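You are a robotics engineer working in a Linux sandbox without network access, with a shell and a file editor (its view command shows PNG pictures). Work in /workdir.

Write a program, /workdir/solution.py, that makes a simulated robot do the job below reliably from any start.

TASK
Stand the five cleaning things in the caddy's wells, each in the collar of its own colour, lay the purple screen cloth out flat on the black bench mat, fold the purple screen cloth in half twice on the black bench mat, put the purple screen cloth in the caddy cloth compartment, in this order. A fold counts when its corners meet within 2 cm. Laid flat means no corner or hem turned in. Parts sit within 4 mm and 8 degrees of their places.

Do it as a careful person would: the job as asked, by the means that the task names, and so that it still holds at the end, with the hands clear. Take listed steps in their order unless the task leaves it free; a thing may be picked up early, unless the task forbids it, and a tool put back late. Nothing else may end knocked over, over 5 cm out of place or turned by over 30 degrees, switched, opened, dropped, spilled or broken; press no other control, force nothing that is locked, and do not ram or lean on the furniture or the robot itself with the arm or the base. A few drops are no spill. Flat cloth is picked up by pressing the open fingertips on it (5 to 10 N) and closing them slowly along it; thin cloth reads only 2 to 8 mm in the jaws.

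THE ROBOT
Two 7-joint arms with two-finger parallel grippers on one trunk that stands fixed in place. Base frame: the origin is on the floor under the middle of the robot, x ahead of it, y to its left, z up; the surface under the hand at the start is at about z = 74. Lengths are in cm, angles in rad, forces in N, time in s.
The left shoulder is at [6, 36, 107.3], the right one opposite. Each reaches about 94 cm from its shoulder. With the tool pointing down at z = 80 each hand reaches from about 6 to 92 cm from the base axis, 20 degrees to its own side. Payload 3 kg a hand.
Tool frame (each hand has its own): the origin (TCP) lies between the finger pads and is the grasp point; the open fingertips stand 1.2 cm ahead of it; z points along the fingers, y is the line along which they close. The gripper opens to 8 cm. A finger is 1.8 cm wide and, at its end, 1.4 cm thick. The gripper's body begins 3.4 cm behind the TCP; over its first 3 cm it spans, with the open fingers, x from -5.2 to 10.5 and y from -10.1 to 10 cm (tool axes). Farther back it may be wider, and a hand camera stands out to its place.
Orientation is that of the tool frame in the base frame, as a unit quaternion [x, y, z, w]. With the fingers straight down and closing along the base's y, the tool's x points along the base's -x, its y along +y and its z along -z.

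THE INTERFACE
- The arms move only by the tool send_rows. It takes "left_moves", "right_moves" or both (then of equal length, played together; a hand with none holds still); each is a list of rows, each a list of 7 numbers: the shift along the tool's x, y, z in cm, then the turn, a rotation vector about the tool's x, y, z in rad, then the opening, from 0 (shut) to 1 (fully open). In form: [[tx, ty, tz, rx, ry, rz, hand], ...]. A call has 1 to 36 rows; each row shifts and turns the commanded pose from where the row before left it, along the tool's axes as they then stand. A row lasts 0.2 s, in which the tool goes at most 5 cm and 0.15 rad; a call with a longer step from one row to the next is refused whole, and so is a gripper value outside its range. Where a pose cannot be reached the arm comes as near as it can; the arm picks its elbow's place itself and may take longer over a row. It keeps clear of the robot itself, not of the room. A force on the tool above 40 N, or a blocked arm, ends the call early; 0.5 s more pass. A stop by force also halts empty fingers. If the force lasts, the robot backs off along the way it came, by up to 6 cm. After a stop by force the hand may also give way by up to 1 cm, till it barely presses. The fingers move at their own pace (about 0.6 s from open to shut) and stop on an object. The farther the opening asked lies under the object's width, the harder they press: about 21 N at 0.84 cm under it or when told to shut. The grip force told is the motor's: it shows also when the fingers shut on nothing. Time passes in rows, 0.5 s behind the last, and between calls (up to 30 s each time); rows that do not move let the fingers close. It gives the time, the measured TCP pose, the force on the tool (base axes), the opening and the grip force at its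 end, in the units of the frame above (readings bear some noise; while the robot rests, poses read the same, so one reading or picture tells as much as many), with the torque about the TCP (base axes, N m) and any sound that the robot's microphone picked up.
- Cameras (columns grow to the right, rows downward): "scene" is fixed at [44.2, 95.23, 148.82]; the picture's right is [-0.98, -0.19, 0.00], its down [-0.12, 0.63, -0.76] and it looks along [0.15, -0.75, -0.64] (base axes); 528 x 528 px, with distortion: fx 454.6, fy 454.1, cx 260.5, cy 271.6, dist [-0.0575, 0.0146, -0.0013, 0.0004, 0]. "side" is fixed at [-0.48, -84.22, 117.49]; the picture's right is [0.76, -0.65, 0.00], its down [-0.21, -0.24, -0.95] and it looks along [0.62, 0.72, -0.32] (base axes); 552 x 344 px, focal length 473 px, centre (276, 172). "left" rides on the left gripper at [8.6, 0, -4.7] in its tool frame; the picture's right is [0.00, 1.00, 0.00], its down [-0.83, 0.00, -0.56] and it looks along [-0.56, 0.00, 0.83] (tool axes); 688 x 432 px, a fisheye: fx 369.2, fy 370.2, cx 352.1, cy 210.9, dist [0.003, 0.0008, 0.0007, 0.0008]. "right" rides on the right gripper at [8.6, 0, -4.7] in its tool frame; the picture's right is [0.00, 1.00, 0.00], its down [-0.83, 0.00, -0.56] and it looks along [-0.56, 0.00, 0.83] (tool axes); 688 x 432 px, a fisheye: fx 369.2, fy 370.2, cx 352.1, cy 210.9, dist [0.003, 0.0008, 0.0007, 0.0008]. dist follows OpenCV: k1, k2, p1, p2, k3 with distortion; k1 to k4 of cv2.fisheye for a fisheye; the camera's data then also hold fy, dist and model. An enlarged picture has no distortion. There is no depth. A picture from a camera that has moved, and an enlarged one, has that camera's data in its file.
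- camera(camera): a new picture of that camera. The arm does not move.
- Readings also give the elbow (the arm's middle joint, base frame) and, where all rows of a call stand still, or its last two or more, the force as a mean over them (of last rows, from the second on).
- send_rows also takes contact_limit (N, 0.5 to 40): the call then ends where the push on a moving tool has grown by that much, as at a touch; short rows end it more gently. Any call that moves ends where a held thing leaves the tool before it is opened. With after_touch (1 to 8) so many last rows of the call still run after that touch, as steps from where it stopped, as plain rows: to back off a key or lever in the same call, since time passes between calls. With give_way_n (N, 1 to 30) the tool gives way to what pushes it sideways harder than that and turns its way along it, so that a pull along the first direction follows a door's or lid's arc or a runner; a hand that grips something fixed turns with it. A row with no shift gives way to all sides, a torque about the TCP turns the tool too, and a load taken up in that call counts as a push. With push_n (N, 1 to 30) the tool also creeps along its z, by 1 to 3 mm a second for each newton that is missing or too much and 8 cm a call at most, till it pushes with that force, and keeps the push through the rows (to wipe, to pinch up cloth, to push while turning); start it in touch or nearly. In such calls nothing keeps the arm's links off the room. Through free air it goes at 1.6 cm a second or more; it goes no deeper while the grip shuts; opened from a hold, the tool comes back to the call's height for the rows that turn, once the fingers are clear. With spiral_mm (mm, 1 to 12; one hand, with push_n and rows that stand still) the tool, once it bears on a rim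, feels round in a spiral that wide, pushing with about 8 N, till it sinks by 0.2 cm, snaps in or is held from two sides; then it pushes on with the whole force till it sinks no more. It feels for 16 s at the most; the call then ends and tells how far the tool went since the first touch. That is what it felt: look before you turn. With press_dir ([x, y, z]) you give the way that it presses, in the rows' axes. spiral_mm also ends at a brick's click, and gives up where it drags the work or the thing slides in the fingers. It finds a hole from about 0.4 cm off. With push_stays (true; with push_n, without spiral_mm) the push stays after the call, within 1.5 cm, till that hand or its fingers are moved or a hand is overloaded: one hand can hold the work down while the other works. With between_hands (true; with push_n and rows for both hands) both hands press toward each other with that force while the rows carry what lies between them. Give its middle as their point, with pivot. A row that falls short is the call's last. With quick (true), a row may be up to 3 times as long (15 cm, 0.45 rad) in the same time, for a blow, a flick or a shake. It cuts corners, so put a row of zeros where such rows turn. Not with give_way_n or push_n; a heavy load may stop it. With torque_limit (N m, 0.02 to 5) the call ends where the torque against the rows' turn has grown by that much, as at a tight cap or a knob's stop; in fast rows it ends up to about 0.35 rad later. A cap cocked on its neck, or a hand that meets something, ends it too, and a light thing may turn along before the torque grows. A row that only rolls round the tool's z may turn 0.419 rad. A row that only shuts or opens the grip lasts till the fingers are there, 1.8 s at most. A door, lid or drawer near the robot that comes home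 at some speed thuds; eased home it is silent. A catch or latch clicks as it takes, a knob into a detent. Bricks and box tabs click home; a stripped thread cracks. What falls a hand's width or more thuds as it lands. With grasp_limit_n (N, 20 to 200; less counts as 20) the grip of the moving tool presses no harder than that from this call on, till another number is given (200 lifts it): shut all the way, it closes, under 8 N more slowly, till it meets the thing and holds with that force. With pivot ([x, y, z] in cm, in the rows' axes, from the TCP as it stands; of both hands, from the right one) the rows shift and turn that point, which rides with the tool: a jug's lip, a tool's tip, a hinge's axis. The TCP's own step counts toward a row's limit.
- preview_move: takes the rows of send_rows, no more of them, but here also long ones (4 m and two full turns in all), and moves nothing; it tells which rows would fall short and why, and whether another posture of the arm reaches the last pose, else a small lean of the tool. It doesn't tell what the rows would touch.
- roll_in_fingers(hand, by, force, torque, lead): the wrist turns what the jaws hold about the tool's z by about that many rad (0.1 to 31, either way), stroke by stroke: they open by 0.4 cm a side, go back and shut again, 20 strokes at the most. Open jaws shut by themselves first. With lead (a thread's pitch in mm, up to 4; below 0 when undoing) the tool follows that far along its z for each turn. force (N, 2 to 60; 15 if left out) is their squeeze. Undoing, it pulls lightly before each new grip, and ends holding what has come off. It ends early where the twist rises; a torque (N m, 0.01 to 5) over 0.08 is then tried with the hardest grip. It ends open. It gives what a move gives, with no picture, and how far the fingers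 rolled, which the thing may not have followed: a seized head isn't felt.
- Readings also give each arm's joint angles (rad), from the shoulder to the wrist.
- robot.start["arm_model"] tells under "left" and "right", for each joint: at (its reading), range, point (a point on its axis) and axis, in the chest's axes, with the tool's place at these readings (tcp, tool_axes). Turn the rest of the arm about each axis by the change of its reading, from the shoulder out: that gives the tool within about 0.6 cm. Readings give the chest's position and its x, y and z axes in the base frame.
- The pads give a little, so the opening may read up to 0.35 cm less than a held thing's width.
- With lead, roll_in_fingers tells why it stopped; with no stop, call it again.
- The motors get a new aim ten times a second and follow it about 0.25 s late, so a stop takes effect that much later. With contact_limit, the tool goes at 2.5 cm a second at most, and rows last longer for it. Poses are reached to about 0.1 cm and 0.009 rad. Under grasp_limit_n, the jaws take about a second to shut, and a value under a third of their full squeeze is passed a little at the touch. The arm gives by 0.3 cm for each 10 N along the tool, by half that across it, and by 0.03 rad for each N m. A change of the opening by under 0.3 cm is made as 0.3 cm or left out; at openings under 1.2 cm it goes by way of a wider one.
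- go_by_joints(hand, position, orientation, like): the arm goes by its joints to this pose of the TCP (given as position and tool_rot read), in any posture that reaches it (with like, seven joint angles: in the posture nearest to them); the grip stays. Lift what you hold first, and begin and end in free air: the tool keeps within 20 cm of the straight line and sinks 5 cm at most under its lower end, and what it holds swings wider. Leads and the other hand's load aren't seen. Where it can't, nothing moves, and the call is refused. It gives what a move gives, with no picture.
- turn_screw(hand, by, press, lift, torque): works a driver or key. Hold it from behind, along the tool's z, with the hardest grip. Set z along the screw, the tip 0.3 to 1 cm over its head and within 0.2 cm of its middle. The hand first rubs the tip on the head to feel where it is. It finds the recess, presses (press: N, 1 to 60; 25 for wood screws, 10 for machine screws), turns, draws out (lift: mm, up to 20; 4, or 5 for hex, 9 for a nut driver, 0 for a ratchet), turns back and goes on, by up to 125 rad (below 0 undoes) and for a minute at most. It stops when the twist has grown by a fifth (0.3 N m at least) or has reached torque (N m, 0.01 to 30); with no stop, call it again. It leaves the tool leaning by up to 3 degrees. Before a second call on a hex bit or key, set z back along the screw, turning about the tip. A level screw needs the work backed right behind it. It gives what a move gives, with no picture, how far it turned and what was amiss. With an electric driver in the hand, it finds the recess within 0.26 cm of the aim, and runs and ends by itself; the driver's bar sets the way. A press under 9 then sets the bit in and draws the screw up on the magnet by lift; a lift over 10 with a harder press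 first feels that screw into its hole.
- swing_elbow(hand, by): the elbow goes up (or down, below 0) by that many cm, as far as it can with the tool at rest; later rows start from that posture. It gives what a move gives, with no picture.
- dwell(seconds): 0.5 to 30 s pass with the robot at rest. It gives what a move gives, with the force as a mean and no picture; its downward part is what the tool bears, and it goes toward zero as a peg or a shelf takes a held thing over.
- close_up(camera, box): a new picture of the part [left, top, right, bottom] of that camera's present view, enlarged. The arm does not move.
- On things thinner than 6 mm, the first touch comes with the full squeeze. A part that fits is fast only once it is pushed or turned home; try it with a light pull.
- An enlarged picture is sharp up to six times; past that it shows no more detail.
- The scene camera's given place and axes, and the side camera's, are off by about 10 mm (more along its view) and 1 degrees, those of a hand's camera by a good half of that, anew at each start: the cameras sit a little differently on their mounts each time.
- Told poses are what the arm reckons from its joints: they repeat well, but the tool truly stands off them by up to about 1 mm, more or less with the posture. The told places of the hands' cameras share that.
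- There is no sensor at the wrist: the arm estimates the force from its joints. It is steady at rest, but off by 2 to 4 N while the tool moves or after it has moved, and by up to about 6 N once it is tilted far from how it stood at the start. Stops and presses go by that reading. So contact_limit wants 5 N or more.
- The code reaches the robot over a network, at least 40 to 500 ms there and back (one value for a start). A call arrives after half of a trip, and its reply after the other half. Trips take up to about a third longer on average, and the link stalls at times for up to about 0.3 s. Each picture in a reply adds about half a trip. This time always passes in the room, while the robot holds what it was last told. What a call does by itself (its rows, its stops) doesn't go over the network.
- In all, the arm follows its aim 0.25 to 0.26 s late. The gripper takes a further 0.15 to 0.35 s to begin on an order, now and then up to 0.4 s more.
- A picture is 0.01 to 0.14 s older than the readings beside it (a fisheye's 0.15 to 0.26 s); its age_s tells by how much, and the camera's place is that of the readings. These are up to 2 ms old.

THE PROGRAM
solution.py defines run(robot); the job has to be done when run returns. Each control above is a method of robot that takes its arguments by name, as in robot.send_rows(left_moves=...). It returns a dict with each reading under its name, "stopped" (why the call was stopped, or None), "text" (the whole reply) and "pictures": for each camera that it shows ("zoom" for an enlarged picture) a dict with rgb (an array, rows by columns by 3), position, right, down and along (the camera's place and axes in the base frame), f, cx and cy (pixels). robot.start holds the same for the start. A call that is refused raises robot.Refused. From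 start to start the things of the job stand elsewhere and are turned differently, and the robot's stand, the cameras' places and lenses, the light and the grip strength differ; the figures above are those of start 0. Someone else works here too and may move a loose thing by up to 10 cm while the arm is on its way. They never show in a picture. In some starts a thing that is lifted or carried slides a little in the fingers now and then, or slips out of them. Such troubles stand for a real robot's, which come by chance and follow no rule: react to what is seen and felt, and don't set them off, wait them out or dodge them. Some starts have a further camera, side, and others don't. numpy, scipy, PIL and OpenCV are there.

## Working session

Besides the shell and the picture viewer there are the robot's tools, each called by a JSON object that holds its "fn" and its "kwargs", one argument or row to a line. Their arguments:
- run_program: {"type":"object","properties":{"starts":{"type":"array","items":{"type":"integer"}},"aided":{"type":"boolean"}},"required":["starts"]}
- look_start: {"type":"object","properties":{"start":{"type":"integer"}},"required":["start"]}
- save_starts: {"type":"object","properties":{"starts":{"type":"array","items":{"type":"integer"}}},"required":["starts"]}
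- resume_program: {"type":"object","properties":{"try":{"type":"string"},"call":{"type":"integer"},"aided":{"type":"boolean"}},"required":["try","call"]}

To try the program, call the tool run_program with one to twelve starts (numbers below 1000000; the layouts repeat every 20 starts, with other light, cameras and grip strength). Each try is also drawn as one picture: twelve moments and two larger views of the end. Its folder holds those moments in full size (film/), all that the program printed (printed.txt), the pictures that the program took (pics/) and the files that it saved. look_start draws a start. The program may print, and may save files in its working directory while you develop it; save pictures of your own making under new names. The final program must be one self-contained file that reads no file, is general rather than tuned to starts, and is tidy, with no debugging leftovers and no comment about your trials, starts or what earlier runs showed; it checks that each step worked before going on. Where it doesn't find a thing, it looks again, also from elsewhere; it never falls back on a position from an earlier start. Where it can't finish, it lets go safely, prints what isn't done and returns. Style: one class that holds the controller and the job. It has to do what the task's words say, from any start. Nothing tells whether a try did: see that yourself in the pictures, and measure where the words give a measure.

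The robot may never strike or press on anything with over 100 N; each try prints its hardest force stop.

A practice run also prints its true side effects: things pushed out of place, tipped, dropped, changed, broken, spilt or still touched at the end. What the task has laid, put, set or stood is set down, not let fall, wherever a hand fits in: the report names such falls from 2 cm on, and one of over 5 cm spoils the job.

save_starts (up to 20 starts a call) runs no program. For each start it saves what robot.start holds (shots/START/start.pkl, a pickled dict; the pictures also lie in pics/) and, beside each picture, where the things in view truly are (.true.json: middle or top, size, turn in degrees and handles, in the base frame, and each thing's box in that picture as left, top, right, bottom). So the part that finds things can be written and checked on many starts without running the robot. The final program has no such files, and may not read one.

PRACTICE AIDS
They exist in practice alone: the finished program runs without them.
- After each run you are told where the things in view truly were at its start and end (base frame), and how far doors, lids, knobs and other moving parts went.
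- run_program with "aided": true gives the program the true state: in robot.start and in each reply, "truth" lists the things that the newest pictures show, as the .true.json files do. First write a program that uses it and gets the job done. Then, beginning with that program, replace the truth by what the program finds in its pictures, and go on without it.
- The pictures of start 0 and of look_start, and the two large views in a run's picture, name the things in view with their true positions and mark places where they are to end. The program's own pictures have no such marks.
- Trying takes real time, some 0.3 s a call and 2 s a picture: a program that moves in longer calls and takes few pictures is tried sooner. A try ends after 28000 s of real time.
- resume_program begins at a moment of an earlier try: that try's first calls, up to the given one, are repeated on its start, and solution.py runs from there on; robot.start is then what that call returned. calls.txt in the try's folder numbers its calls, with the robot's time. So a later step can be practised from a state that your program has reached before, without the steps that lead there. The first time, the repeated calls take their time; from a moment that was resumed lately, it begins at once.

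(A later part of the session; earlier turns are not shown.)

View /workdir/v/a.png

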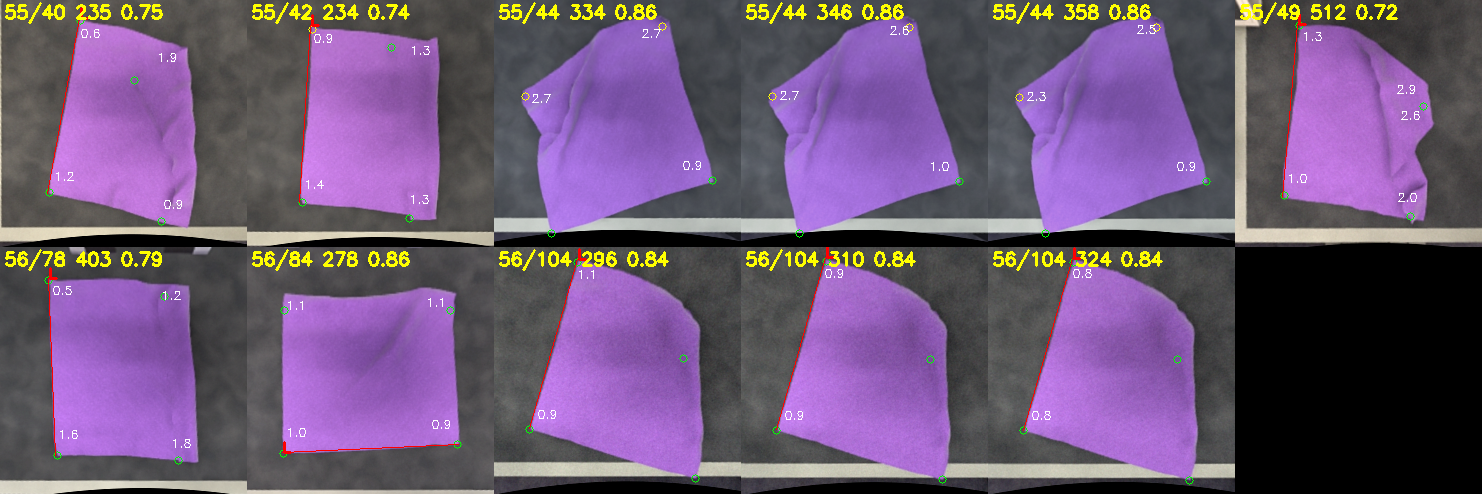

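{"fn": "run_program", "kwargs": {
  "starts": [120,124,127,129,134,138,140,144,147,149,154,158],
  "aided": true
}}

```text
start 120: the program ran to its end; ended at 1207 s after 546 calls; force stops 0; side effects: none; picture: runs/057_start120/film.png
truly, at the start (base frame, cm): blue screen spray middle [46.2, -47.1, 79.5], turned -112.0 degrees; red screen brush middle [45.6, 38.8, 78.5], turned -114.0 degrees; green polish jar middle [47.3, 32.2, 76.9], turned 23.0 degrees; yellow swab tube middle [47.9, -37.4, 78.0], turned 66.0 degrees; orange dust blower middle [80.0, -42.7, 79.2], turned -68.0 degrees; purple screen cloth middle [64.8, -40.8, 76.1], its own corners [[56.8, -34.7, 76.5], [64.1, -39.6, 74.1], [70.8, -41.8, 74.1], [63.9, -32.5, 74.1]], 19% lying open; black bench mat top [66.5, -4.0, 74.0], turned -90.0 degrees; caddy cloth compartment top [62.6, 38.5, 74.5], turned 90.0 degrees; screen care caddy middle [65.2, 38.5, 75.5], turned -90.0 degrees
truly, at the end (base frame, cm): blue screen spray middle [75.1, 45.9, 80.0], turned -112.0 degrees; red screen brush middle [75.1, 42.2, 79.0], turned -114.0 degrees; green polish jar middle [75.1, 38.3, 77.4], turned -51.0 degrees; yellow swab tube middle [75.1, 34.1, 78.5], turned 126.0 degrees; orange dust blower middle [75.1, 30.8, 79.7], turned 52.0 degrees; purple screen cloth middle [62.5, 38.3, 74.8], its own corners [[69.6, 31.3, 75.2], [68.9, 29.8, 74.7], [69.0, 29.7, 74.6], [69.2, 31.3, 74.6]], 27% lying open; black bench mat top [66.5, -4.0, 74.0], turned -90.0 degrees; caddy cloth compartment top [62.6, 38.5, 74.5], turned 90.0 degrees; grey replacement remote middle [53.7, 60.5, 74.9], turned 2.0 degrees; screen care caddy middle [65.2, 38.5, 75.5], turned -90.0 degrees

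start 124: the program ran to its end; ended at 1050 s after 468 calls; force stops 0; side effects: none; picture: runs/057_start124/film.png
truly, at the start (base frame, cm): blue screen spray middle [47.3, -37.8, 79.5], turned 33.0 degrees; red screen brush middle [49.3, 45.7, 78.5], turned -85.0 degrees; green polish jar middle [47.3, 37.3, 76.9], turned -100.0 degrees; yellow swab tube middle [45.0, -48.3, 78.0], turned 116.0 degrees; orange dust blower middle [91.5, -34.7, 79.2], turned 56.0 degrees; purple screen cloth middle [66.7, -43.5, 76.2], its own corners [[62.6, -32.7, 76.5], [68.1, -41.2, 74.1], [72.1, -45.5, 74.2], [63.6, -35.9, 78.2]], 18% lying open; black bench mat top [66.4, 1.0, 74.0], turned -90.0 degrees; caddy cloth compartment top [62.6, 43.5, 74.5], turned 90.0 degrees; screen care caddy middle [65.2, 43.5, 75.5], turned -90.0 degrees; caddy leaflet middle [89.6, 53.2, 87.3], turned -90.0 degrees
truly, at the end (base frame, cm): blue screen spray middle [75.1, 50.9, 80.0], turned 32.0 degrees; red screen brush middle [75.1, 47.2, 79.0], turned -85.0 degrees; green polish jar middle [75.1, 43.3, 77.4], turned -131.0 degrees; yellow swab tube middle [75.1, 39.2, 78.5], turned 86.0 degrees; orange dust blower middle [75.3, 35.7, 79.7], turned 56.0 degrees; purple screen cloth middle [62.2, 44.1, 74.8], its own corners [[70.1, 37.3, 74.6], [70.0, 37.1, 74.6], [70.5, 36.9, 74.7], [68.9, 36.9, 75.0]], 26% lying open; black bench mat top [66.4, 1.0, 74.0], turned -90.0 degrees; caddy cloth compartment top [62.6, 43.5, 74.5], turned 90.0 degrees; screen care caddy middle [65.2, 43.5, 75.5], turned -90.0 degrees; grey replacement remote middle [53.7, 65.5, 74.9], turned 2.0 degrees
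truly, parts that move: brown carton right bottom flap turns from 90 (shut) to 0 (open) degrees: -0 at the start, -0 to -0 on the way, -0 at the end

start 127: the program ran to its end; ended at 923 s after 389 calls; force stops 0; side effects: none; picture: runs/057_start127/film.png
truly, at the start (base frame, cm): blue screen spray middle [49.1, -35.5, 79.5], turned 11.0 degrees; red screen brush middle [47.2, 45.0, 78.5], turned -73.0 degrees; green polish jar middle [45.9, 50.3, 76.9], turned 178.0 degrees; yellow swab tube middle [73.3, -47.1, 78.0], turned -119.0 degrees; orange dust blower middle [85.0, -34.5, 79.2], turned -141.0 degrees; purple screen cloth middle [60.2, -44.7, 76.0], its own corners [[55.2, -34.9, 76.9], [61.2, -42.7, 74.1], [67.1, -46.8, 74.1], [60.3, -38.4, 76.3]], 19% lying open; black bench mat top [66.4, 1.0, 74.0], turned -90.0 degrees; caddy cloth compartment top [62.6, 43.5, 74.5], turned 90.0 degrees; screen care caddy middle [65.2, 43.5, 75.5], turned -90.0 degrees
truly, at the end (base frame, cm): blue screen spray middle [75.2, 50.9, 80.0], turned 10.0 degrees; red screen brush middle [75.2, 47.0, 79.0], turned 12.0 degrees; green polish jar middle [75.1, 43.3, 77.4], turned -121.0 degrees; yellow swab tube middle [75.1, 39.3, 78.5], turned -118.0 degrees; orange dust blower middle [75.2, 35.7, 79.7], turned -141.0 degrees; purple screen cloth middle [62.8, 43.4, 74.7], its own corners [[70.6, 36.2, 75.3], [69.8, 36.2, 74.7], [70.0, 35.8, 75.0], [70.2, 35.9, 75.1]], 27% lying open; black bench mat top [66.4, 1.0, 74.0], turned -90.0 degrees; caddy cloth compartment top [62.5, 43.5, 74.5], turned 90.0 degrees; screen care caddy middle [65.1, 43.5, 75.5], turned -90.0 degrees; grey replacement remote middle [53.7, 65.5,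 74.9], turned 2.0 degrees
truly, parts that move: brown carton right bottom flap turns from 90 (shut) to 0 (open) degrees: -0 at the start, -0 to -0 on the way, -0 at the end; brown carton right wall turns from 90 (shut) to 0 (open) degrees: 2 at the start, 2 to 2 on the way, 2 at the end

start 129: the program ran to its end; ended at 883 s after 415 calls; force stops 0; side effects: none; picture: runs/057_start129/film.png
truly, at the start (base frame, cm): blue screen spray middle [36.8, -44.6, 79.5], turned 125.0 degrees; red screen brush middle [36.2, 27.3, 78.5], turned -118.0 degrees; green polish jar middle [36.5, 42.0, 76.9], turned 132.0 degrees; yellow swab tube middle [37.6, -55.0, 78.0], turned 137.0 degrees; orange dust blower middle [70.1, -44.0, 79.2], turned 25.0 degrees; purple screen cloth middle [54.7, -46.4, 76.6], its own corners [[47.6, -37.8, 75.5], [53.1, -46.2, 74.1], [62.5, -48.9, 74.2], [48.9, -40.2, 77.5]], 16% lying open; black bench mat top [56.4, -9.0, 74.0], turned -90.0 degrees; caddy cloth compartment top [52.6, 33.5, 74.5], turned 90.0 degrees; screen care caddy middle [55.2, 33.5, 75.5], turned -90.0 degrees
truly, at the end (base frame, cm): blue screen spray middle [65.1, 40.9, 80.0], turned 44.0 degrees; red screen brush middle [65.2, 37.2, 79.0], turned 168.0 degrees; green polish jar middle [65.1, 33.2, 77.4], turned -153.0 degrees; yellow swab tube middle [65.1, 29.2, 78.5], turned 91.0 degrees; orange dust blower middle [65.1, 25.6, 79.7], turned -81.0 degrees; purple screen cloth middle [52.4, 33.2, 74.8], its own corners [[59.6, 24.9, 75.2], [59.8, 26.7, 75.0], [59.8, 26.2, 74.6], [59.1, 25.1, 75.1]], 26% lying open; black bench mat top [56.4, -9.0, 74.0], turned -90.0 degrees; caddy cloth compartment top [52.6, 33.5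, 74.5], turned 90.0 degrees; grey replacement remote middle [43.7, 55.5, 74.9], turned 2.0 degrees; screen care caddy middle [55.2, 33.5, 75.5], turned -90.0 degrees; red tape gun middle [51.1, 66.0, 76.9], turned 0.0 degrees; caddy leaflet middle [79.7, 38.1, 87.3], turned -91.0 degrees
truly, parts that move: brown carton right bottom flap turns from 90 (shut) to 0 (open) degrees: -0 at the start, -0 to -0 on the way, -0 at the end; brown carton right wall turns from 90 (shut) to 0 (open) degrees: 2 at the start, 2 to 2 on the way, 2 at the end; brown carton back bottom flap turns from 90 (shut) to 0 (open) degrees: 0 at the start, 0 to 0 on the way, 0 at the end

start 134: the program ran to its end; ended at 880 s after 415 calls; force stops 0; side effects: none; picture: runs/057_start134/film.png
truly, at the start (base frame, cm): blue screen spray middle [44.0, -36.5, 79.5], turned 14.0 degrees; red screen brush middle [44.8, 45.5, 78.5], turned -96.0 degrees; green polish jar middle [47.2, 34.6, 76.9], turned 151.0 degrees; yellow swab tube middle [51.2, -46.9, 78.0], turned -176.0 degrees; orange dust blower middle [93.2, -43.1, 79.2], turned 143.0 degrees; purple screen cloth middle [63.8, -41.0, 76.2], its own corners [[57.5, -31.9, 76.2], [63.8, -38.7, 74.1], [71.2, -40.7, 74.2], [61.8, -36.6, 76.4]], 18% lying open; black bench mat top [66.4, 1.0, 74.0], turned -90.0 degrees; caddy cloth compartment top [62.6, 43.5, 74.5], turned 90.0 degrees; screen care caddy middle [65.2, 43.5, 75.5], turned -90.0 degrees
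truly, at the end (base frame, cm): blue screen spray middle [75.1, 50.9, 80.0], turned 14.0 degrees; red screen brush middle [75.2, 47.1, 79.0], turned -96.0 degrees; green polish jar middle [75.1, 43.3, 77.4], turned 91.0 degrees; yellow swab tube middle [75.1, 39.2, 78.5], turned -153.0 degrees; orange dust blower middle [75.3, 35.7, 79.7], turned 143.0 degrees; purple screen cloth middle [62.3, 43.2, 74.8], its own corners [[69.7, 35.3, 74.6], [69.2, 36.2, 74.6], [69.7, 36.1, 74.9], [69.3, 35.2, 74.7]], 26% lying open; black bench mat top [66.4, 1.0, 74.0], turned -90.0 degrees; caddy cloth compartment top [62.6, 43.5, 74.5], turned 90.0 degrees; screen care caddy middle [65.2, 43.5, 75.5], turned -90.0 degrees; grey replacement remote middle [53.7, 65.5, 74.9], turned 2.0 degrees

start 138: the program ran to its end; ended at 1506 s after 652 calls; force stops 0; side effects: sc cloth is still touched; picture: runs/057_start138/film.png
truly, at the start (base frame, cm): blue screen spray middle [47.9, -47.0, 79.5], turned 46.0 degrees; red screen brush middle [48.8, 37.8, 78.5], turned -72.0 degrees; green polish jar middle [46.8, 52.2, 76.9], turned 130.0 degrees; yellow swab tube middle [46.8, -39.4, 78.0], turned 26.0 degrees; orange dust blower middle [83.5, -38.0, 79.2], turned 66.0 degrees; purple screen cloth middle [64.1, -41.5, 76.1], its own corners [[61.7, -30.0, 76.5], [65.4, -39.0, 74.0], [72.5, -45.5, 74.1], [61.6, -35.9, 77.3]], 20% lying open; black bench mat top [66.4, 1.0, 74.0], turned -90.0 degrees; caddy cloth compartment top [62.6, 43.5, 74.5], turned 90.0 degrees; screen care caddy middle [65.2, 43.5, 75.5], turned -90.0 degrees
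truly, at the end (base frame, cm): blue screen spray middle [75.1, 50.9, 80.0], turned 96.0 degrees; red screen brush middle [75.1, 47.1, 79.0], turned -71.0 degrees; green polish jar middle [75.2, 43.3, 77.4], turned 129.0 degrees; yellow swab tube middle [75.1, 39.2, 78.5], turned 85.0 degrees; orange dust blower middle [75.2, 35.7, 79.7], turned 65.0 degrees; purple screen cloth middle [60.5, 4.2, 74.5], its own corners [[42.9, -0.3, 75.6], [49.2, 17.6, 74.1], [79.1, 14.9, 74.1], [67.2, -7.1, 74.1]], 70% lying open; black bench mat top [66.4, 1.0, 74.0], turned -90.0 degrees; caddy cloth compartment top [62.6, 43.5, 74.5], turned 90.0 degrees; green job board middle [70.7, 1.0, 44.0], turned -90.0 degrees; backlight pan middle [63.5, 1.0, 45.3], turned -90.0 degrees; short light strip middle [63.9, 20.4, 45.6], turned 0.0 degrees; short light strip middle [63.9, 25.0, 45.6], turned -180.0 degrees; screen care caddy middle [65.2, 43.5, 75.5], turned -90.0 degrees; short light strip middle [63.9, 29.6, 45.6], turned 0.0 degrees; green feed bar middle [46.9, 14.0, 45.7], turned 0.0 degrees
truly, parts that move: brown carton right bottom flap turns from 90 (shut) to 0 (open) degrees: -0 at the start, -0 to -0 on the way, -0 at the end; brown carton right wall turns from 90 (shut) to 0 (open) degrees: 2 at the start, 2 to 2 on the way, 2 at the end; brown carton back bottom flap turns from 90 (shut) to 0 (open) degrees: 0 at the start, 0 to 0 on the way, 0 at the end

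start 140: the program ran to its end; ended at 1505 s after 598 calls; force stops 0; side effects: sc cloth is still touched; picture: runs/057_start140/film.png
truly, at the start (base frame, cm): blue screen spray middle [46.2, -47.1, 79.5], turned -112.0 degrees; red screen brush middle [45.6, 38.8, 78.5], turned -114.0 degrees; green polish jar middle [47.3, 32.2, 76.9], turned 23.0 degrees; yellow swab tube middle [47.9, -37.4, 78.0], turned 66.0 degrees; orange dust blower middle [80.0, -42.7, 79.2], turned -68.0 degrees; purple screen cloth middle [64.8, -40.8, 76.1], its own corners [[56.8, -34.7, 76.5], [64.1, -39.6, 74.1], [70.8, -41.8, 74.1], [63.9, -32.5, 74.1]], 19% lying open; black bench mat top [66.5, -4.0, 74.0], turned -90.0 degrees; caddy cloth compartment top [62.6, 38.5, 74.5], turned 90.0 degrees; screen care caddy middle [65.2, 38.5, 75.5], turned -90.0 degrees
truly, at the end (base frame, cm): blue screen spray middle [75.1, 45.9, 80.0], turned -112.0 degrees; red screen brush middle [75.3, 42.2, 79.0], turned -114.0 degrees; green polish jar middle [75.1, 38.3, 77.4], turned -146.0 degrees; yellow swab tube middle [75.2, 34.4, 78.5], turned 126.0 degrees; orange dust blower middle [75.2, 30.8, 79.7], turned -93.0 degrees; purple screen cloth middle [57.7, 5.5, 106.5], its own corners [[56.2, 10.1, 87.3], [58.9, 1.7, 107.0], [58.5, 7.5, 123.9], [61.0, 1.3, 96.6]], 8% lying open; black bench mat top [66.5, -4.0, 74.0], turned -90.0 degrees; caddy cloth compartment top [62.6, 38.6, 74.5], turned 90.0 degrees; grey replacement remote middle [53.7, 60.5, 74.9], turned 2.0 degrees; screen care caddy middle [65.2, 38.6, 75.5], turned -90.0 degrees

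start 144: the program ran to its end; ended at 847 s after 361 calls; force stops 0; side effects: none; picture: runs/057_start144/film.png
truly, at the start (base frame, cm): blue screen spray middle [47.2, -37.8, 79.5], turned 33.0 degrees; red screen brush middle [49.3, 45.6, 78.5], turned -85.0 degrees; green polish jar middle [47.4, 37.2, 76.9], turned -100.0 degrees; yellow swab tube middle [44.9, -48.3, 78.0], turned 116.0 degrees; orange dust blower middle [91.5, -34.7, 79.2], turned 56.0 degrees; purple screen cloth middle [66.6, -43.5, 76.2], its own corners [[62.6, -32.7, 76.5], [68.1, -41.2, 74.1], [72.1, -45.5, 74.2], [63.6, -36.0, 78.2]], 18% lying open; black bench mat top [66.4, 1.0, 74.0], turned -90.0 degrees; caddy cloth compartment top [62.6, 43.5, 74.5], turned 90.0 degrees; screen care caddy middle [65.2, 43.5, 75.5], turned -90.0 degrees
truly, at the end (base frame, cm): blue screen spray middle [75.1, 50.9, 80.0], turned -41.0 degrees; red screen brush middle [75.3, 47.1, 79.0], turned -85.0 degrees; green polish jar middle [75.1, 43.3, 77.4], turned -150.0 degrees; yellow swab tube middle [75.1, 39.2, 78.5], turned 81.0 degrees; orange dust blower middle [75.2, 35.8, 79.7], turned 60.0 degrees; purple screen cloth middle [62.4, 43.9, 74.8], its own corners [[69.8, 36.1, 74.6], [69.0, 36.4, 74.6], [69.5, 36.1, 75.1], [69.4, 36.1, 74.7]], 26% lying open; black bench mat top [66.4, 1.0, 74.0], turned -90.0 degrees; caddy cloth compartment top [62.6, 43.5, 74.5], turned 90.0 degrees; screen care caddy middle [65.2, 43.5, 75.5], turned -90.0 degrees; grey replacement remote middle [53.7, 65.5, 74.9], turned 2.0 degrees

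start 147: the program ran to its end; ended at 911 s after 378 calls; force stops 0; side effects: none; picture: runs/057_start147/film.png
truly, at the start (base frame, cm): blue screen spray middle [49.1, -35.5, 79.5], turned 11.0 degrees; red screen brush middle [47.2, 45.0, 78.5], turned -73.0 degrees; green polish jar middle [45.9, 50.3, 76.9], turned 178.0 degrees; yellow swab tube middle [73.3, -47.1, 78.0], turned -119.0 degrees; orange dust blower middle [85.0, -34.5, 79.2], turned -141.0 degrees; purple screen cloth middle [60.2, -44.7, 76.0], its own corners [[55.2, -34.9, 76.9], [61.2, -42.7, 74.1], [67.1, -46.8, 74.1], [60.3, -38.4, 76.3]], 19% lying open; black bench mat top [66.4, 1.0, 74.0], turned -90.0 degrees; caddy cloth compartment top [62.6, 43.5, 74.5], turned 90.0 degrees; screen care caddy middle [65.2, 43.5, 75.5], turned -90.0 degrees
truly, at the end (base frame, cm): blue screen spray middle [75.0, 50.9, 80.0], turned 10.0 degrees; red screen brush middle [75.1, 47.2, 79.0], turned -73.0 degrees; green polish jar middle [75.0, 43.3, 77.4], turned -119.0 degrees; yellow swab tube middle [75.1, 39.2, 78.5], turned -118.0 degrees; orange dust blower middle [75.1, 35.7, 79.7], turned -177.0 degrees; purple screen cloth middle [62.6, 43.4, 74.8], its own corners [[70.1, 36.1, 75.2], [69.1, 36.1, 74.6], [69.9, 35.8, 74.9], [70.1, 35.9, 75.0]], 25% lying open; black bench mat top [66.4, 1.0, 74.0], turned -90.0 degrees; caddy cloth compartment top [62.5, 43.5, 74.5], turned 90.0 degrees; screen care caddy middle [65.1, 43.5, 75.5], turned -90.0 degrees; grey replacement remote middle [53.7, 65.5, 74.9], turned 2.0 degrees
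truly, parts that move: brown carton right bottom flap turns from 90 (shut) to 0 (open) degrees: -0 at the start, -0 to -0 on the way, -0 at the end; brown carton right wall turns from 90 (shut) to 0 (open) degrees: 2 at the start, 2 to 2 on the way, 2 at the end

start 149: the program ran to its end; ended at 1359 s after 544 calls; force stops 0; side effects: none; picture: runs/057_start149/film.png
truly, at the start (base frame, cm): blue screen spray middle [36.8, -44.6, 79.5], turned 125.0 degrees; red screen brush middle [36.2, 27.3, 78.5], turned -118.0 degrees; green polish jar middle [36.4, 42.0, 76.9], turned 132.0 degrees; yellow swab tube middle [37.6, -54.9, 78.0], turned 137.0 degrees; orange dust blower middle [70.1, -44.0, 79.2], turned 25.0 degrees; purple screen cloth middle [54.7, -46.3, 76.6], its own corners [[47.7, -37.8, 75.5], [53.1, -46.2, 74.1], [62.5, -48.8, 74.2], [48.9, -40.1, 77.5]], 16% lying open; black bench mat top [56.5, -9.0, 74.0], turned -90.0 degrees; caddy cloth compartment top [52.6, 33.5, 74.5], turned 90.0 degrees; screen care caddy middle [55.2, 33.5, 75.5], turned -90.0 degrees; caddy leaflet middle [79.7, 38.1, 87.3], turned -91.0 degrees
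truly, at the end (base frame, cm): blue screen spray middle [65.1, 40.9, 80.0], turned 50.0 degrees; red screen brush middle [65.1, 37.2, 79.0], turned 167.0 degrees; green polish jar middle [65.2, 33.3, 77.4], turned -153.0 degrees; yellow swab tube middle [65.1, 29.3, 78.5], turned 92.0 degrees; orange dust blower middle [65.2, 25.8, 79.7], turned 28.0 degrees; purple screen cloth middle [52.3, 34.0, 74.9], its own corners [[59.7, 26.5, 74.6], [59.4, 26.3, 74.6], [58.4, 26.3, 75.2], [60.0, 27.3, 74.6]], 26% lying open; black bench mat top [56.5, -9.0, 74.0], turned -90.0 degrees; caddy cloth compartment top [52.6, 33.5, 74.5], turned 90.0 degrees; grey replacement remote middle [43.7, 55.5, 74.9], turned 2.0 degrees; screen care caddy middle [55.2, 33.5, 75.5], turned -90.0 degrees; red tape gun middle [51.0, 66.1, 76.9], turned 0.0 degrees; caddy leaflet middle [79.7, 38.1, 87.3], turned -91.0 degrees
truly, parts that move: brown carton right bottom flap turns from 90 (shut) to 0 (open) degrees: -0 at the start, -0 to -0 on the way, -0 at the end; brown carton right wall turns from 90 (shut) to 0 (open) degrees: 2 at the start, 2 to 2 on the way, 2 at the end

start 154: the program ran to its end; ended at 1060 s after 456 calls; force stops 0; side effects: none; picture: runs/057_start154/film.png
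truly, at the start (base frame, cm): blue screen spray middle [44.0, -36.5, 79.5], turned 14.0 degrees; red screen brush middle [44.8, 45.5, 78.5], turned -96.0 degrees; green polish jar middle [47.3, 34.6, 76.9], turned 151.0 degrees; yellow swab tube middle [51.1, -47.0, 78.0], turned -176.0 degrees; orange dust blower middle [93.2, -43.1, 79.2], turned 143.0 degrees; purple screen cloth middle [63.8, -41.0, 76.2], its own corners [[57.4, -31.9, 76.2], [63.8, -38.8, 74.1], [71.1, -40.7, 74.2], [61.8, -36.6, 76.4]], 18% lying open; black bench mat top [66.4, 1.0, 74.0], turned -90.0 degrees; caddy cloth compartment top [62.6, 43.5, 74.5], turned 90.0 degrees; screen care caddy middle [65.2, 43.5, 75.5], turned -90.0 degrees
truly, at the end (base frame, cm): blue screen spray middle [75.1, 51.0, 80.0], turned 14.0 degrees; red screen brush middle [75.2, 47.1, 79.0], turned -96.0 degrees; green polish jar middle [75.1, 43.2, 77.4], turned 91.0 degrees; yellow swab tube middle [75.2, 39.3, 78.5], turned 154.0 degrees; orange dust blower middle [75.2, 35.7, 79.7], turned 143.0 degrees; purple screen cloth middle [62.6, 43.4, 74.9], its own corners [[69.4, 36.0, 74.6], [69.7, 36.7, 74.9], [70.2, 35.3, 74.7], [69.1, 35.5, 74.7]], 26% lying open; black bench mat top [66.4, 1.0, 74.0], turned -90.0 degrees; caddy cloth compartment top [62.6, 43.5, 74.5], turned 90.0 degrees; screen care caddy middle [65.2, 43.5, 75.5], turned -90.0 degrees; grey replacement remote middle [53.7, 65.5, 74.9], turned 2.0 degrees

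start 158: the program ran to its end; ended at 965 s after 435 calls; force stops 0; side effects: none; picture: runs/057_start158/film.png
truly, at the start (base frame, cm): blue screen spray middle [47.9, -47.0, 79.5], turned 46.0 degrees; red screen brush middle [48.8, 37.8, 78.5], turned -72.0 degrees; green polish jar middle [46.8, 52.2, 76.9], turned 130.0 degrees; yellow swab tube middle [46.8, -39.4, 78.0], turned 26.0 degrees; orange dust blower middle [83.5, -38.0, 79.2], turned 66.0 degrees; purple screen cloth middle [64.1, -41.5, 76.1], its own corners [[61.7, -30.0, 76.5], [65.4, -39.0, 74.0], [72.5, -45.5, 74.1], [61.6, -35.9, 77.3]], 20% lying open; black bench mat top [66.4, 1.0, 74.0], turned -90.0 degrees; caddy cloth compartment top [62.6, 43.5, 74.5], turned 90.0 degrees; screen care caddy middle [65.2, 43.5, 75.5], turned -90.0 degrees; caddy leaflet middle [89.6, 54.0, 87.3], turned -90.0 degrees
truly, at the end (base frame, cm): blue screen spray middle [75.1, 50.8, 80.0], turned 46.0 degrees; red screen brush middle [75.1, 47.2, 79.0], turned 99.0 degrees; green polish jar middle [75.1, 43.3, 77.4], turned 130.0 degrees; yellow swab tube middle [75.1, 39.2, 78.5], turned 86.0 degrees; orange dust blower middle [75.1, 35.7, 79.7], turned 65.0 degrees; purple screen cloth middle [62.2, 43.9, 75.0], its own corners [[70.3, 36.3, 74.8], [70.0, 36.3, 74.6], [66.3, 34.9, 74.7], [70.0, 38.7, 74.9]], 25% lying open; black bench mat top [66.4, 1.0, 74.0], turned -90.0 degrees; caddy cloth compartment top [62.6, 43.5, 74.5], turned 90.0 degrees; screen care caddy middle [65.2, 43.5, 75.5], turned -90.0 degrees; grey replacement remote middle [53.7, 65.5, 74.9], turned 2.0 degrees
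truly, parts that move: brown carton right bottom flap turns from 90 (shut) to 0 (open) degrees: -0 at the start, -0 to -0 on the way, -0 at the end; brown carton right wall turns from 90 (shut) to 0 (open) degrees: 2 at the start, 2 to 2 on the way, 2 at the end; brown carton back bottom flap turns from 90 (shut) to 0 (open) degrees: 0 at the start, 0 to 0 on the way, 0 at the end
```

```bash
cd /workdir && python3 seq.py 57 | cut -c1-1100; grep -E "DROPPED|ROLL|LYING" runs/057_*/log.txt | cut -c14-170
```

```text
start120 | 251:B0(0.19) 12/0.4 toss 36/0.3 hold_across s32.3 23/0.1 hold_along s23.5 | 309:B0(0.7) draw_back lay | 321:B0(0.86) take_hem s28.6 | 350:B0(0.74) draw_back lay | 362:B1(1.0) smooth | 368:B1(1.0) fold_once | 384:B2(0.52)d0.6 fold_again | 411:B0(0.29) 37/1.1 hold_across s37.1 24/0.2 hold_along s26.8 | 461:B0(0.8) draw_back lay | 472:B1(0.99) smooth | 480:B1(0.99) fold_once | 496:B2(0.5)d0.7 fold_again | 523:B3(0.25)d1.7 | 530:B3(0.25)d1.7 stow | 543:B0(0.27) stock_caddy DONE1207 END1207
start124 | 169:B0(0.18) 5/0.5 toss 36/0.3 hold_across s37.9 26/0.4 hold_along s27.9 | 232:B0(0.66) draw_back lay | 243:B0(0.9) take_hem s28.3 | 270:B0(0.79) draw_back lay | 281:B1(1.0) fold_once | 297:B2(0.5)d0.2 fold_again | 325:B0(0.27) 40/0.3 hold_across s39.7 29/0.2 hold_along s28.4 | 376:B0(0.77) draw_back lay | 387:B1(1.0) fold_once | 403:B2(0.5)d0.7 fold_again | 446:B3(0.26)d1.9 | 452:B3(0.26)d1.9 stow | 465:B3(0.26)d1.6 stock_caddy DONE1050 END1050
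start127 | 248:B0(0.19) 5/0.2 toss 39/0.4 hold_across s38.9 29/0.4 hold_along s28.4 | 311:B0(0.76) draw_back lay | 322:B1(0.99) fold_once | 338:B2(0.5)d0.4 fold_again | 366:B3(0.26)d1.4 | 374:B3(0.26)d1.4 stow | 386:B3(0.27)d1.0 stock_caddy DONE922 END922
start129 | 211:B0(0.16) 2/0.2 toss pf pf 24/0.4 !not_lie_free | 260:B0(0.24) 2/0.2 toss 35/0.1 pf hold_across s39.3 28/0.3 hold_along s28.4 | 330:B0(0.76) draw_back lay | 342:B0(0.99) smooth | 347:B1(0.99) fold_once | 364:B2(0.51)d1.2 fold_again | 393:B3(0.25)d1.3 | 399:B3(0.25)d1.3 stow | 412:B0(0.26) stock_caddy DONE883 END883
start134 | 276:B0(0.18) 12/0.4 toss 37/0.4 hold_across s38.3 28/0.1 hold_along s28.4 | 339:B0(0.75) draw_back lay | 350:B1(1.0) fold_once | 366:B2(0.5)d0.3 fold_again | 393:B3(0.26)d1.1 | 399:B3(0.26)d1.1 stow | 412:B3(0.26)d1.0 stock_caddy DONE880 END880
start138 | 241:B0(0.2) 14/9.1 toss 28/9.6 !not_lie_free | 270:B0(0.35) 31/0.3 !not_lie_free | 288:B0(0.35) 5/0.3 toss LOST 18/0.3 !not_lie_free | 323:B0(0.23) 4/0.3 toss 33/2.0 pf hold_across LOST s35.4 !on_the_way | 374:B0(0.37) 23/0.8 !not_lie_free | 392:B0(0.2) 5/0.4 toss 25/7.1 !not_lie_free | 426:B0(0.28) 4/0.1 toss 37/0.7 pf hold_across s29.6 !by_opposite_corners | 482:B0(0.35) 22/4.4 !not_lie_free | 502:B0(0.26) 3/0.6 toss 32/0.3 !not_lie_free | 531:B0(0.44) 36/1.6 hold_across s39.3 22/0.5 hold_along s25.3 | 582:B0(0.62) draw_back lay | 593:B0(0.77) 36/0.6 hold_across s34.2 23/2.6 hold_along s28.3 | 646:B0(0.45) END1506
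start140 | 294:B0(0.19) 11/0.3 toss 36/0.2 hold_across s31.2 !by_opposite_corners | 333:B0(0.5) 15/0.4 toss 32/1.5 !not_lie_free | 367:B0(0.35) 27/7.8 !not_lie_free | 386:B0(0.37) 9/6.1 toss 34/0.2 hold_across s27.0 !by_opposite_corners | 428:B0(0.37) 39/0.4 pf hold_across s39.7 24/0.2 hold_along s25.5 | 489:B0(0.72) draw_back lay | 500:B0(0.91) take_hem s28.4 | 529:B0(0.75) draw_back lay | 540:B0(1.0) smooth | 549:B0(1.0) smooth | 556:B0(1.0) pf take_hem s22.4 !of_a_hem | 590:B0(0.27) END1505
start144 | 190:B0(0.18) 8/0.3 toss pf pf 37/0.2 hold_across s35.1 28/0.1 hold_along s28.3 | 267:B0(0.72) draw_back lay | 279:B1(0.98) fold_once | 295:B2(0.5)d0.4 fold_again | 339:B3(0.27)d1.0 | 346:B3(0.27)d1.0 stow | 358:B3(0.26)d0.9 stock_caddy DONE846 END846
start147 | 241:B0(0.19) 10/0.3 toss 39/0.3 hold_across s39.8 29/0.1 hold_along s28.4 | 300:B0(0.76) draw_back lay | 311:B1(1.0) fold_once | 328:B2(0.51)d0.5 LOST fold_again | 356:B3(0.26)d1.4 | 363:B3(0.26)d1.4 stow | 375:B3(0.25)d1.2 stock_caddy DONE910 END910
start149 | 181:B0(0.16) 0/1.1 toss 33/0.3 hold_across s36.9 25/0.2 hold_along s25.1 | 243:B0(0.8) draw_back lay | 254:B1(0.99) fold_once | 270:B2(0.5)d0.7 pf !not_be_pinched | 293:B0(0.45) 30/0.4 !not_lie_free | 314:B0(0.4) 26/0.4 !not_lie_free | 334:B0(0.33) 33/0.2 !not_lie_free | 353:B0(0.34) 8/0.3 toss 40/0.1 hold_across s38.7 25/0.5 hold_along s26.8 | 419:B0(0.65) draw_back lay | 430:B0(0.8) take_hem s28.3 | 457:B0(0.76) draw_back lay | 469:B0(0.99) smooth | 476:B1(0.99) LOST fold_once | 494:B2(0.5)d0.4 fold_again | 522:B3(0.25)d3.9 | 528:B3(0.25)d3.9 stow | 541:B3(0.26)d2.0 stock_caddy DONE1359 END1359
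start154 | 170:B0(0.18) 8/0.3 toss pf 36/0.2 hold_across s37.6 29/0.2 hold_along s28.5 | 242:B0(0.75) draw_back lay | 253:B1(0.98) fold_once | 269:B2(0.5)d0.5 fold_again | 296:B3(0.26)d1.2 | 302:B3(0.26)d1.2 stow | 315:B0(0.26) 6/4.3 toss 42/0.1 hold_across s39.9 27/0.3 hold_along s28.4 | 380:B0(0.82) draw_back lay | 391:B1(1.0) fold_once | 407:B2(0.5)d0.7 fold_again | 434:B3(0.26)d1.3 | 440:B3(0.26)d1.3 stow | 453:B3(0.26)d1.5 stock_caddy DONE1060 END1060
start158 | 249:B0(0.2) 12/0.2 toss 36/0.1 hold_across s36.7 29/0.1 hold_along s28.3 | 310:B0(0.72) draw_back lay | 321:B0(0.96) take_hem s28.4 | 349:B0(0.74) draw_back lay | 361:B1(1.0) fold_once | 377:B2(0.52)d0.6 LOST fold_again | 413:B3(0.25)d4.7 | 419:B3(0.25)d4.7 stow | 432:B0(0.25) stock_caddy DONE965 END965
t120/log.txt:[127 t223] DROPPED ora wall x [52.83, 38.62] ([55.3, 41.3, 76.2], 86) None
t120/log.txt:[144 t252] ROLL ora from [55.28, 41.2, 76.17] ([56.7, 41.2, 76.2], 86)
t120/log.txt:[144 t252] PICK left ora LYING [-93.0, 0.0] [55.31, 36.36, 75.82] -> None w 0.0 ([56.7, 41.2, 76.2], 86)
t120/log.txt:[154 t274] ROLL ora from [56.6, 41.22, 76.17] ([59.6, 41.1, 76.2], 86)
t120/log.txt:[154 t274] PICK left ora LYING [91.0, 0.0] [56.98, 35.94, 75.82] -> None w 0.0 ([59.6, 41.1, 76.2], 86)
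t120/log.txt:[164 t298] ROLL ora from [59.52, 41.15, 76.17] ([60.9, 41.0, 76.2], 86)
t120/log.txt:[164 t298] PICK left ora LYING [86.0, 0.0] [59.44, 35.86, 75.82] -> None w 0.0 ([60.9, 41.0, 76.2], 86)
t120/log.txt:[172 t315] PICK left ora LYING [-94.0, 0.0] [60.79, 35.74, 75.82] -> ok w 3.26 
t120/log.txt:[188 t353] PICK left ora LYING [-180.0, -42.0] [63.8, 14.04, 75.32] -> ok w 0.74 
t127/log.txt:[89 t178] DROPPED red wall x [52.93, 43.39] ([54.6, 46.2, 75.5], 89) None
t127/log.txt:[104 t210] ROLL red from [54.63, 46.09, 75.95] ([54.6, 46.2, 75.5], 89)
t127/log.txt:[104 t210] PICK left red LYING [-93.0, 0.0] [54.42, 41.65, 75.42] -> None w 0.0 ([54.6, 46.2, 75.5], 89)
t127/log.txt:[114 t235] ROLL red from [54.54, 46.14, 75.95] ([56.0, 46.1, 75.5], 89)
t127/log.txt:[114 t235] PICK left red LYING [83.0, 0.0] [54.29, 41.6, 75.42] -> None w 0.0 ([56.0, 46.1, 75.5], 89)
t127/log.txt:[124 t260] ROLL red from [56.0, 46.03, 75.95] ([57.6, 46.0, 75.5], 89)
t127/log.txt:[124 t260] PICK left red LYING [86.0, 0.0] [55.83, 41.52, 75.42] -> None w 0.0 ([57.6, 46.0, 75.5], 89)
t127/log.txt:[131 t278] PICK left red LYING [-96.0, 0.0] [57.2, 41.39, 75.42] -> ok w 1.76 
t127/log.txt:[144 t315] PICK left red LYING [-180.0, -42.0] [62.89, 13.05, 74.92] -> ok w 1.93 
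t129/log.txt:[120 t217] PICK left ora LYING [-142.0, 0.0] [47.55, 5.5, 75.32] -> ok w 3.3 
t129/log.txt:[133 t251] PICK left ora LYING [-180.0, -42.0] [53.71, 9.03, 75.32] -> ok w 0.8 
t134/log.txt:[74 t127] DROPPED yel wall x [52.96, 43.5] ([54.8, 45.4, 75.7], 90) None
t134/log.txt:[106 t189] ROLL yel from [54.72, 45.39, 75.95] ([55.8, 45.4, 75.7], 90)
t134/log.txt:[106 t189] PICK left yel LYING [-94.0, 0.0] [54.71, 41.72, 75.63] -> None w 0.0 ([55.8, 45.4, 75.7], 90)
t134/log.txt:[117 t214] ROLL yel from [55.66, 45.34, 75.95] ([57.7, 45.3, 75.6], 90)
t134/log.txt:[117 t214] PICK left yel LYING [-93.0, 0.0] [55.69, 41.23, 75.63] -> None w 0.0 ([57.7, 45.3, 75.6], 90)
t134/log.txt:[125 t232] PICK left yel LYING [86.0, 0.0] [57.36, 41.24, 75.63] -> ok w 2.16 
t134/log.txt:[140 t271] PICK left yel LYING [-180.0, -42.0] [62.45, -0.97, 75.13] -> ok w 2.19 
t134/log.txt:[148 t293] PICK left yel LYING [-180.0, -42.0] [62.34, -0.92, 75.13] -> None w 4.7 ([59.9, -0.9, 75.2], 90)
t134/log.txt:[157 t317] PICK left yel LYING [-180.0, -42.0] [63.91, -0.83, 75.13] -> ok w 2.2 
t138/log.txt:[158 t287] DROPPED blu wall x [52.88, 43.36] ([55.2, 47.6, 76.1], 90) None
t138/log.txt:[175 t317] ROLL blu from [55.13, 47.45, 76.08] ([57.3, 47.5, 76.1], 90)
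t138/log.txt:[175 t317] PICK left blu LYING [-95.0, 0.0] [54.92, 42.31, 76.08] -> None w 0.0 ([57.3, 47.5, 76.1], 90)
t138/log.txt:[183 t335] PICK left blu LYING [86.0, 0.0] [57.11, 41.81, 76.08] -> None w 5.57 ([57.3, 47.5, 76.1], 90)
t138/log.txt:[191 t349] ROLL blu from [57.28, 47.34, 76.08] ([59.2, 47.4, 76.1], 90)
t138/log.txt:[191 t349] PICK left blu LYING [87.0, 0.0] [56.9, 41.84, 76.08] -> None w 0.0 ([59.2, 47.4, 76.1], 90)
t138/log.txt:[198 t365] PICK left blu LYING [-93.0, 0.0] [58.9, 41.76, 76.08] -> ok w 3.09 
t138/log.txt:[211 t401] PICK left blu LYING [-180.0, -42.0] [64.01, 13.02, 75.58] -> ok w 1.82 
t140/log.txt:[42 t80] DROPPED gre wall x [52.94, 38.4] ([55.1, 35.7, 77.4], 0) None
t140/log.txt:[144 t311] ROLL ora from [59.39, 25.4, 75.67] ([60.1, 24.2, 75.7], 86)
t140/log.txt:[144 t311] PICK left ora LYING [-146.0, 0.0] [55.14, 22.77, 75.32] -> None w 0.0 ([60.1, 24.2, 75.7], 86)
t140/log.txt:[153 t336] PICK left ora LYING [34.0, 0.0] [55.91, 21.14, 75.32] -> ok w 3.28 
t140/log.txt:[169 t378] PICK left ora LYING [-180.0, -42.0] [63.72, 14.02, 75.32] -> ok w 0.78 
t140/log.txt:[203 t454] PICK left ora LYING [-84.0, 0.0] [66.07, 14.06, 75.78] -> ok w 3.28 
t140/log.txt:[209 t464] PICK left ora LYING [-84.0, 0.0] [66.24, 14.08, 75.32] -> None w 5.8 ([67.9, 20.0, 75.7], 86)
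t140/log.txt:[215 t477] PICK left ora LYING [-90.0, 0.0] [67.87, 14.64, 75.32] -> ok w 3.28 
t140/log.txt:[229 t517] PICK left ora LYING [-180.0, -42.0] [63.65, 13.92, 75.32] -> ok w 0.78 
t144/log.txt:[139 t279] PICK right blu LYING [74.0, 0.0] [47.59, -36.61, 75.58] -> ok w 3.11 
t144/log.txt:[157 t327] PICK left blu LYING [-180.0, -42.0] [63.92, 13.07, 75.58] -> ok w 1.84 
t147/log.txt:[139 t290] DROPPED ora wall x [52.9, 43.44] ([55.2, 46.7, 76.2], 86) None
t147/log.txt:[156 t325] ROLL ora from [55.17, 46.42, 76.17] ([57.5, 46.6, 76.2], 86)
t147/log.txt:[156 t325] PICK left ora LYING [-94.0, 0.0] [55.19, 41.6, 75.82] -> None w 0.0 ([57.5, 46.6, 76.2], 86)
t147/log.txt:[164 t345] PICK left ora LYING [87.0, 0.0] [57.52, 41.2, 75.82] -> ok w 3.27 
t147/log.txt:[179 t387] PICK left ora LYING [-180.0, -42.0] [63.74, 14.93, 75.32] -> ok w 0.78 
t158/log.txt:[91 t164] DROPPED red wall x [52.95, 43.38] ([54.6, 45.9, 75.5], 89) None
t158/log.txt:[106 t194] ROLL red from [54.56, 45.74, 75.95] ([55.6, 45.8, 75.5], 89)
t158/log.txt:[106 t194] PICK left red LYING [-94.0, 0.0] [54.42, 41.31, 75.42] -> None w 0.0 ([55.6, 45.8, 75.5], 89)
t158/log.txt:[116 t218] ROLL red from [55.6, 45.79, 75.95] ([57.3, 45.6, 75.5], 89)
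t158/log.txt:[116 t218] PICK left red LYING [86.0, 0.0] [55.38, 41.16, 75.42] -> None w 0.0 ([57.3, 45.6, 75.5], 89)
t158/log.txt:[126 t244] ROLL red from [57.33, 45.58, 75.95] ([59.2, 45.4, 75.5], 89)
t158/log.txt:[126 t244] PICK left red LYING [84.0, 0.0] [56.86, 41.07, 75.42] -> None w 0.0 ([59.2, 45.4, 75.5], 89)
t158/log.txt:[135 t262] PICK left red LYING [-97.0, 0.0] [58.64, 40.84, 75.42] -> ok w 1.77 
t158/log.txt:[148 t297] PICK left red LYING [-180.0, -42.0] [62.94, 13.1, 74.92] -> ok w 1.94 
```

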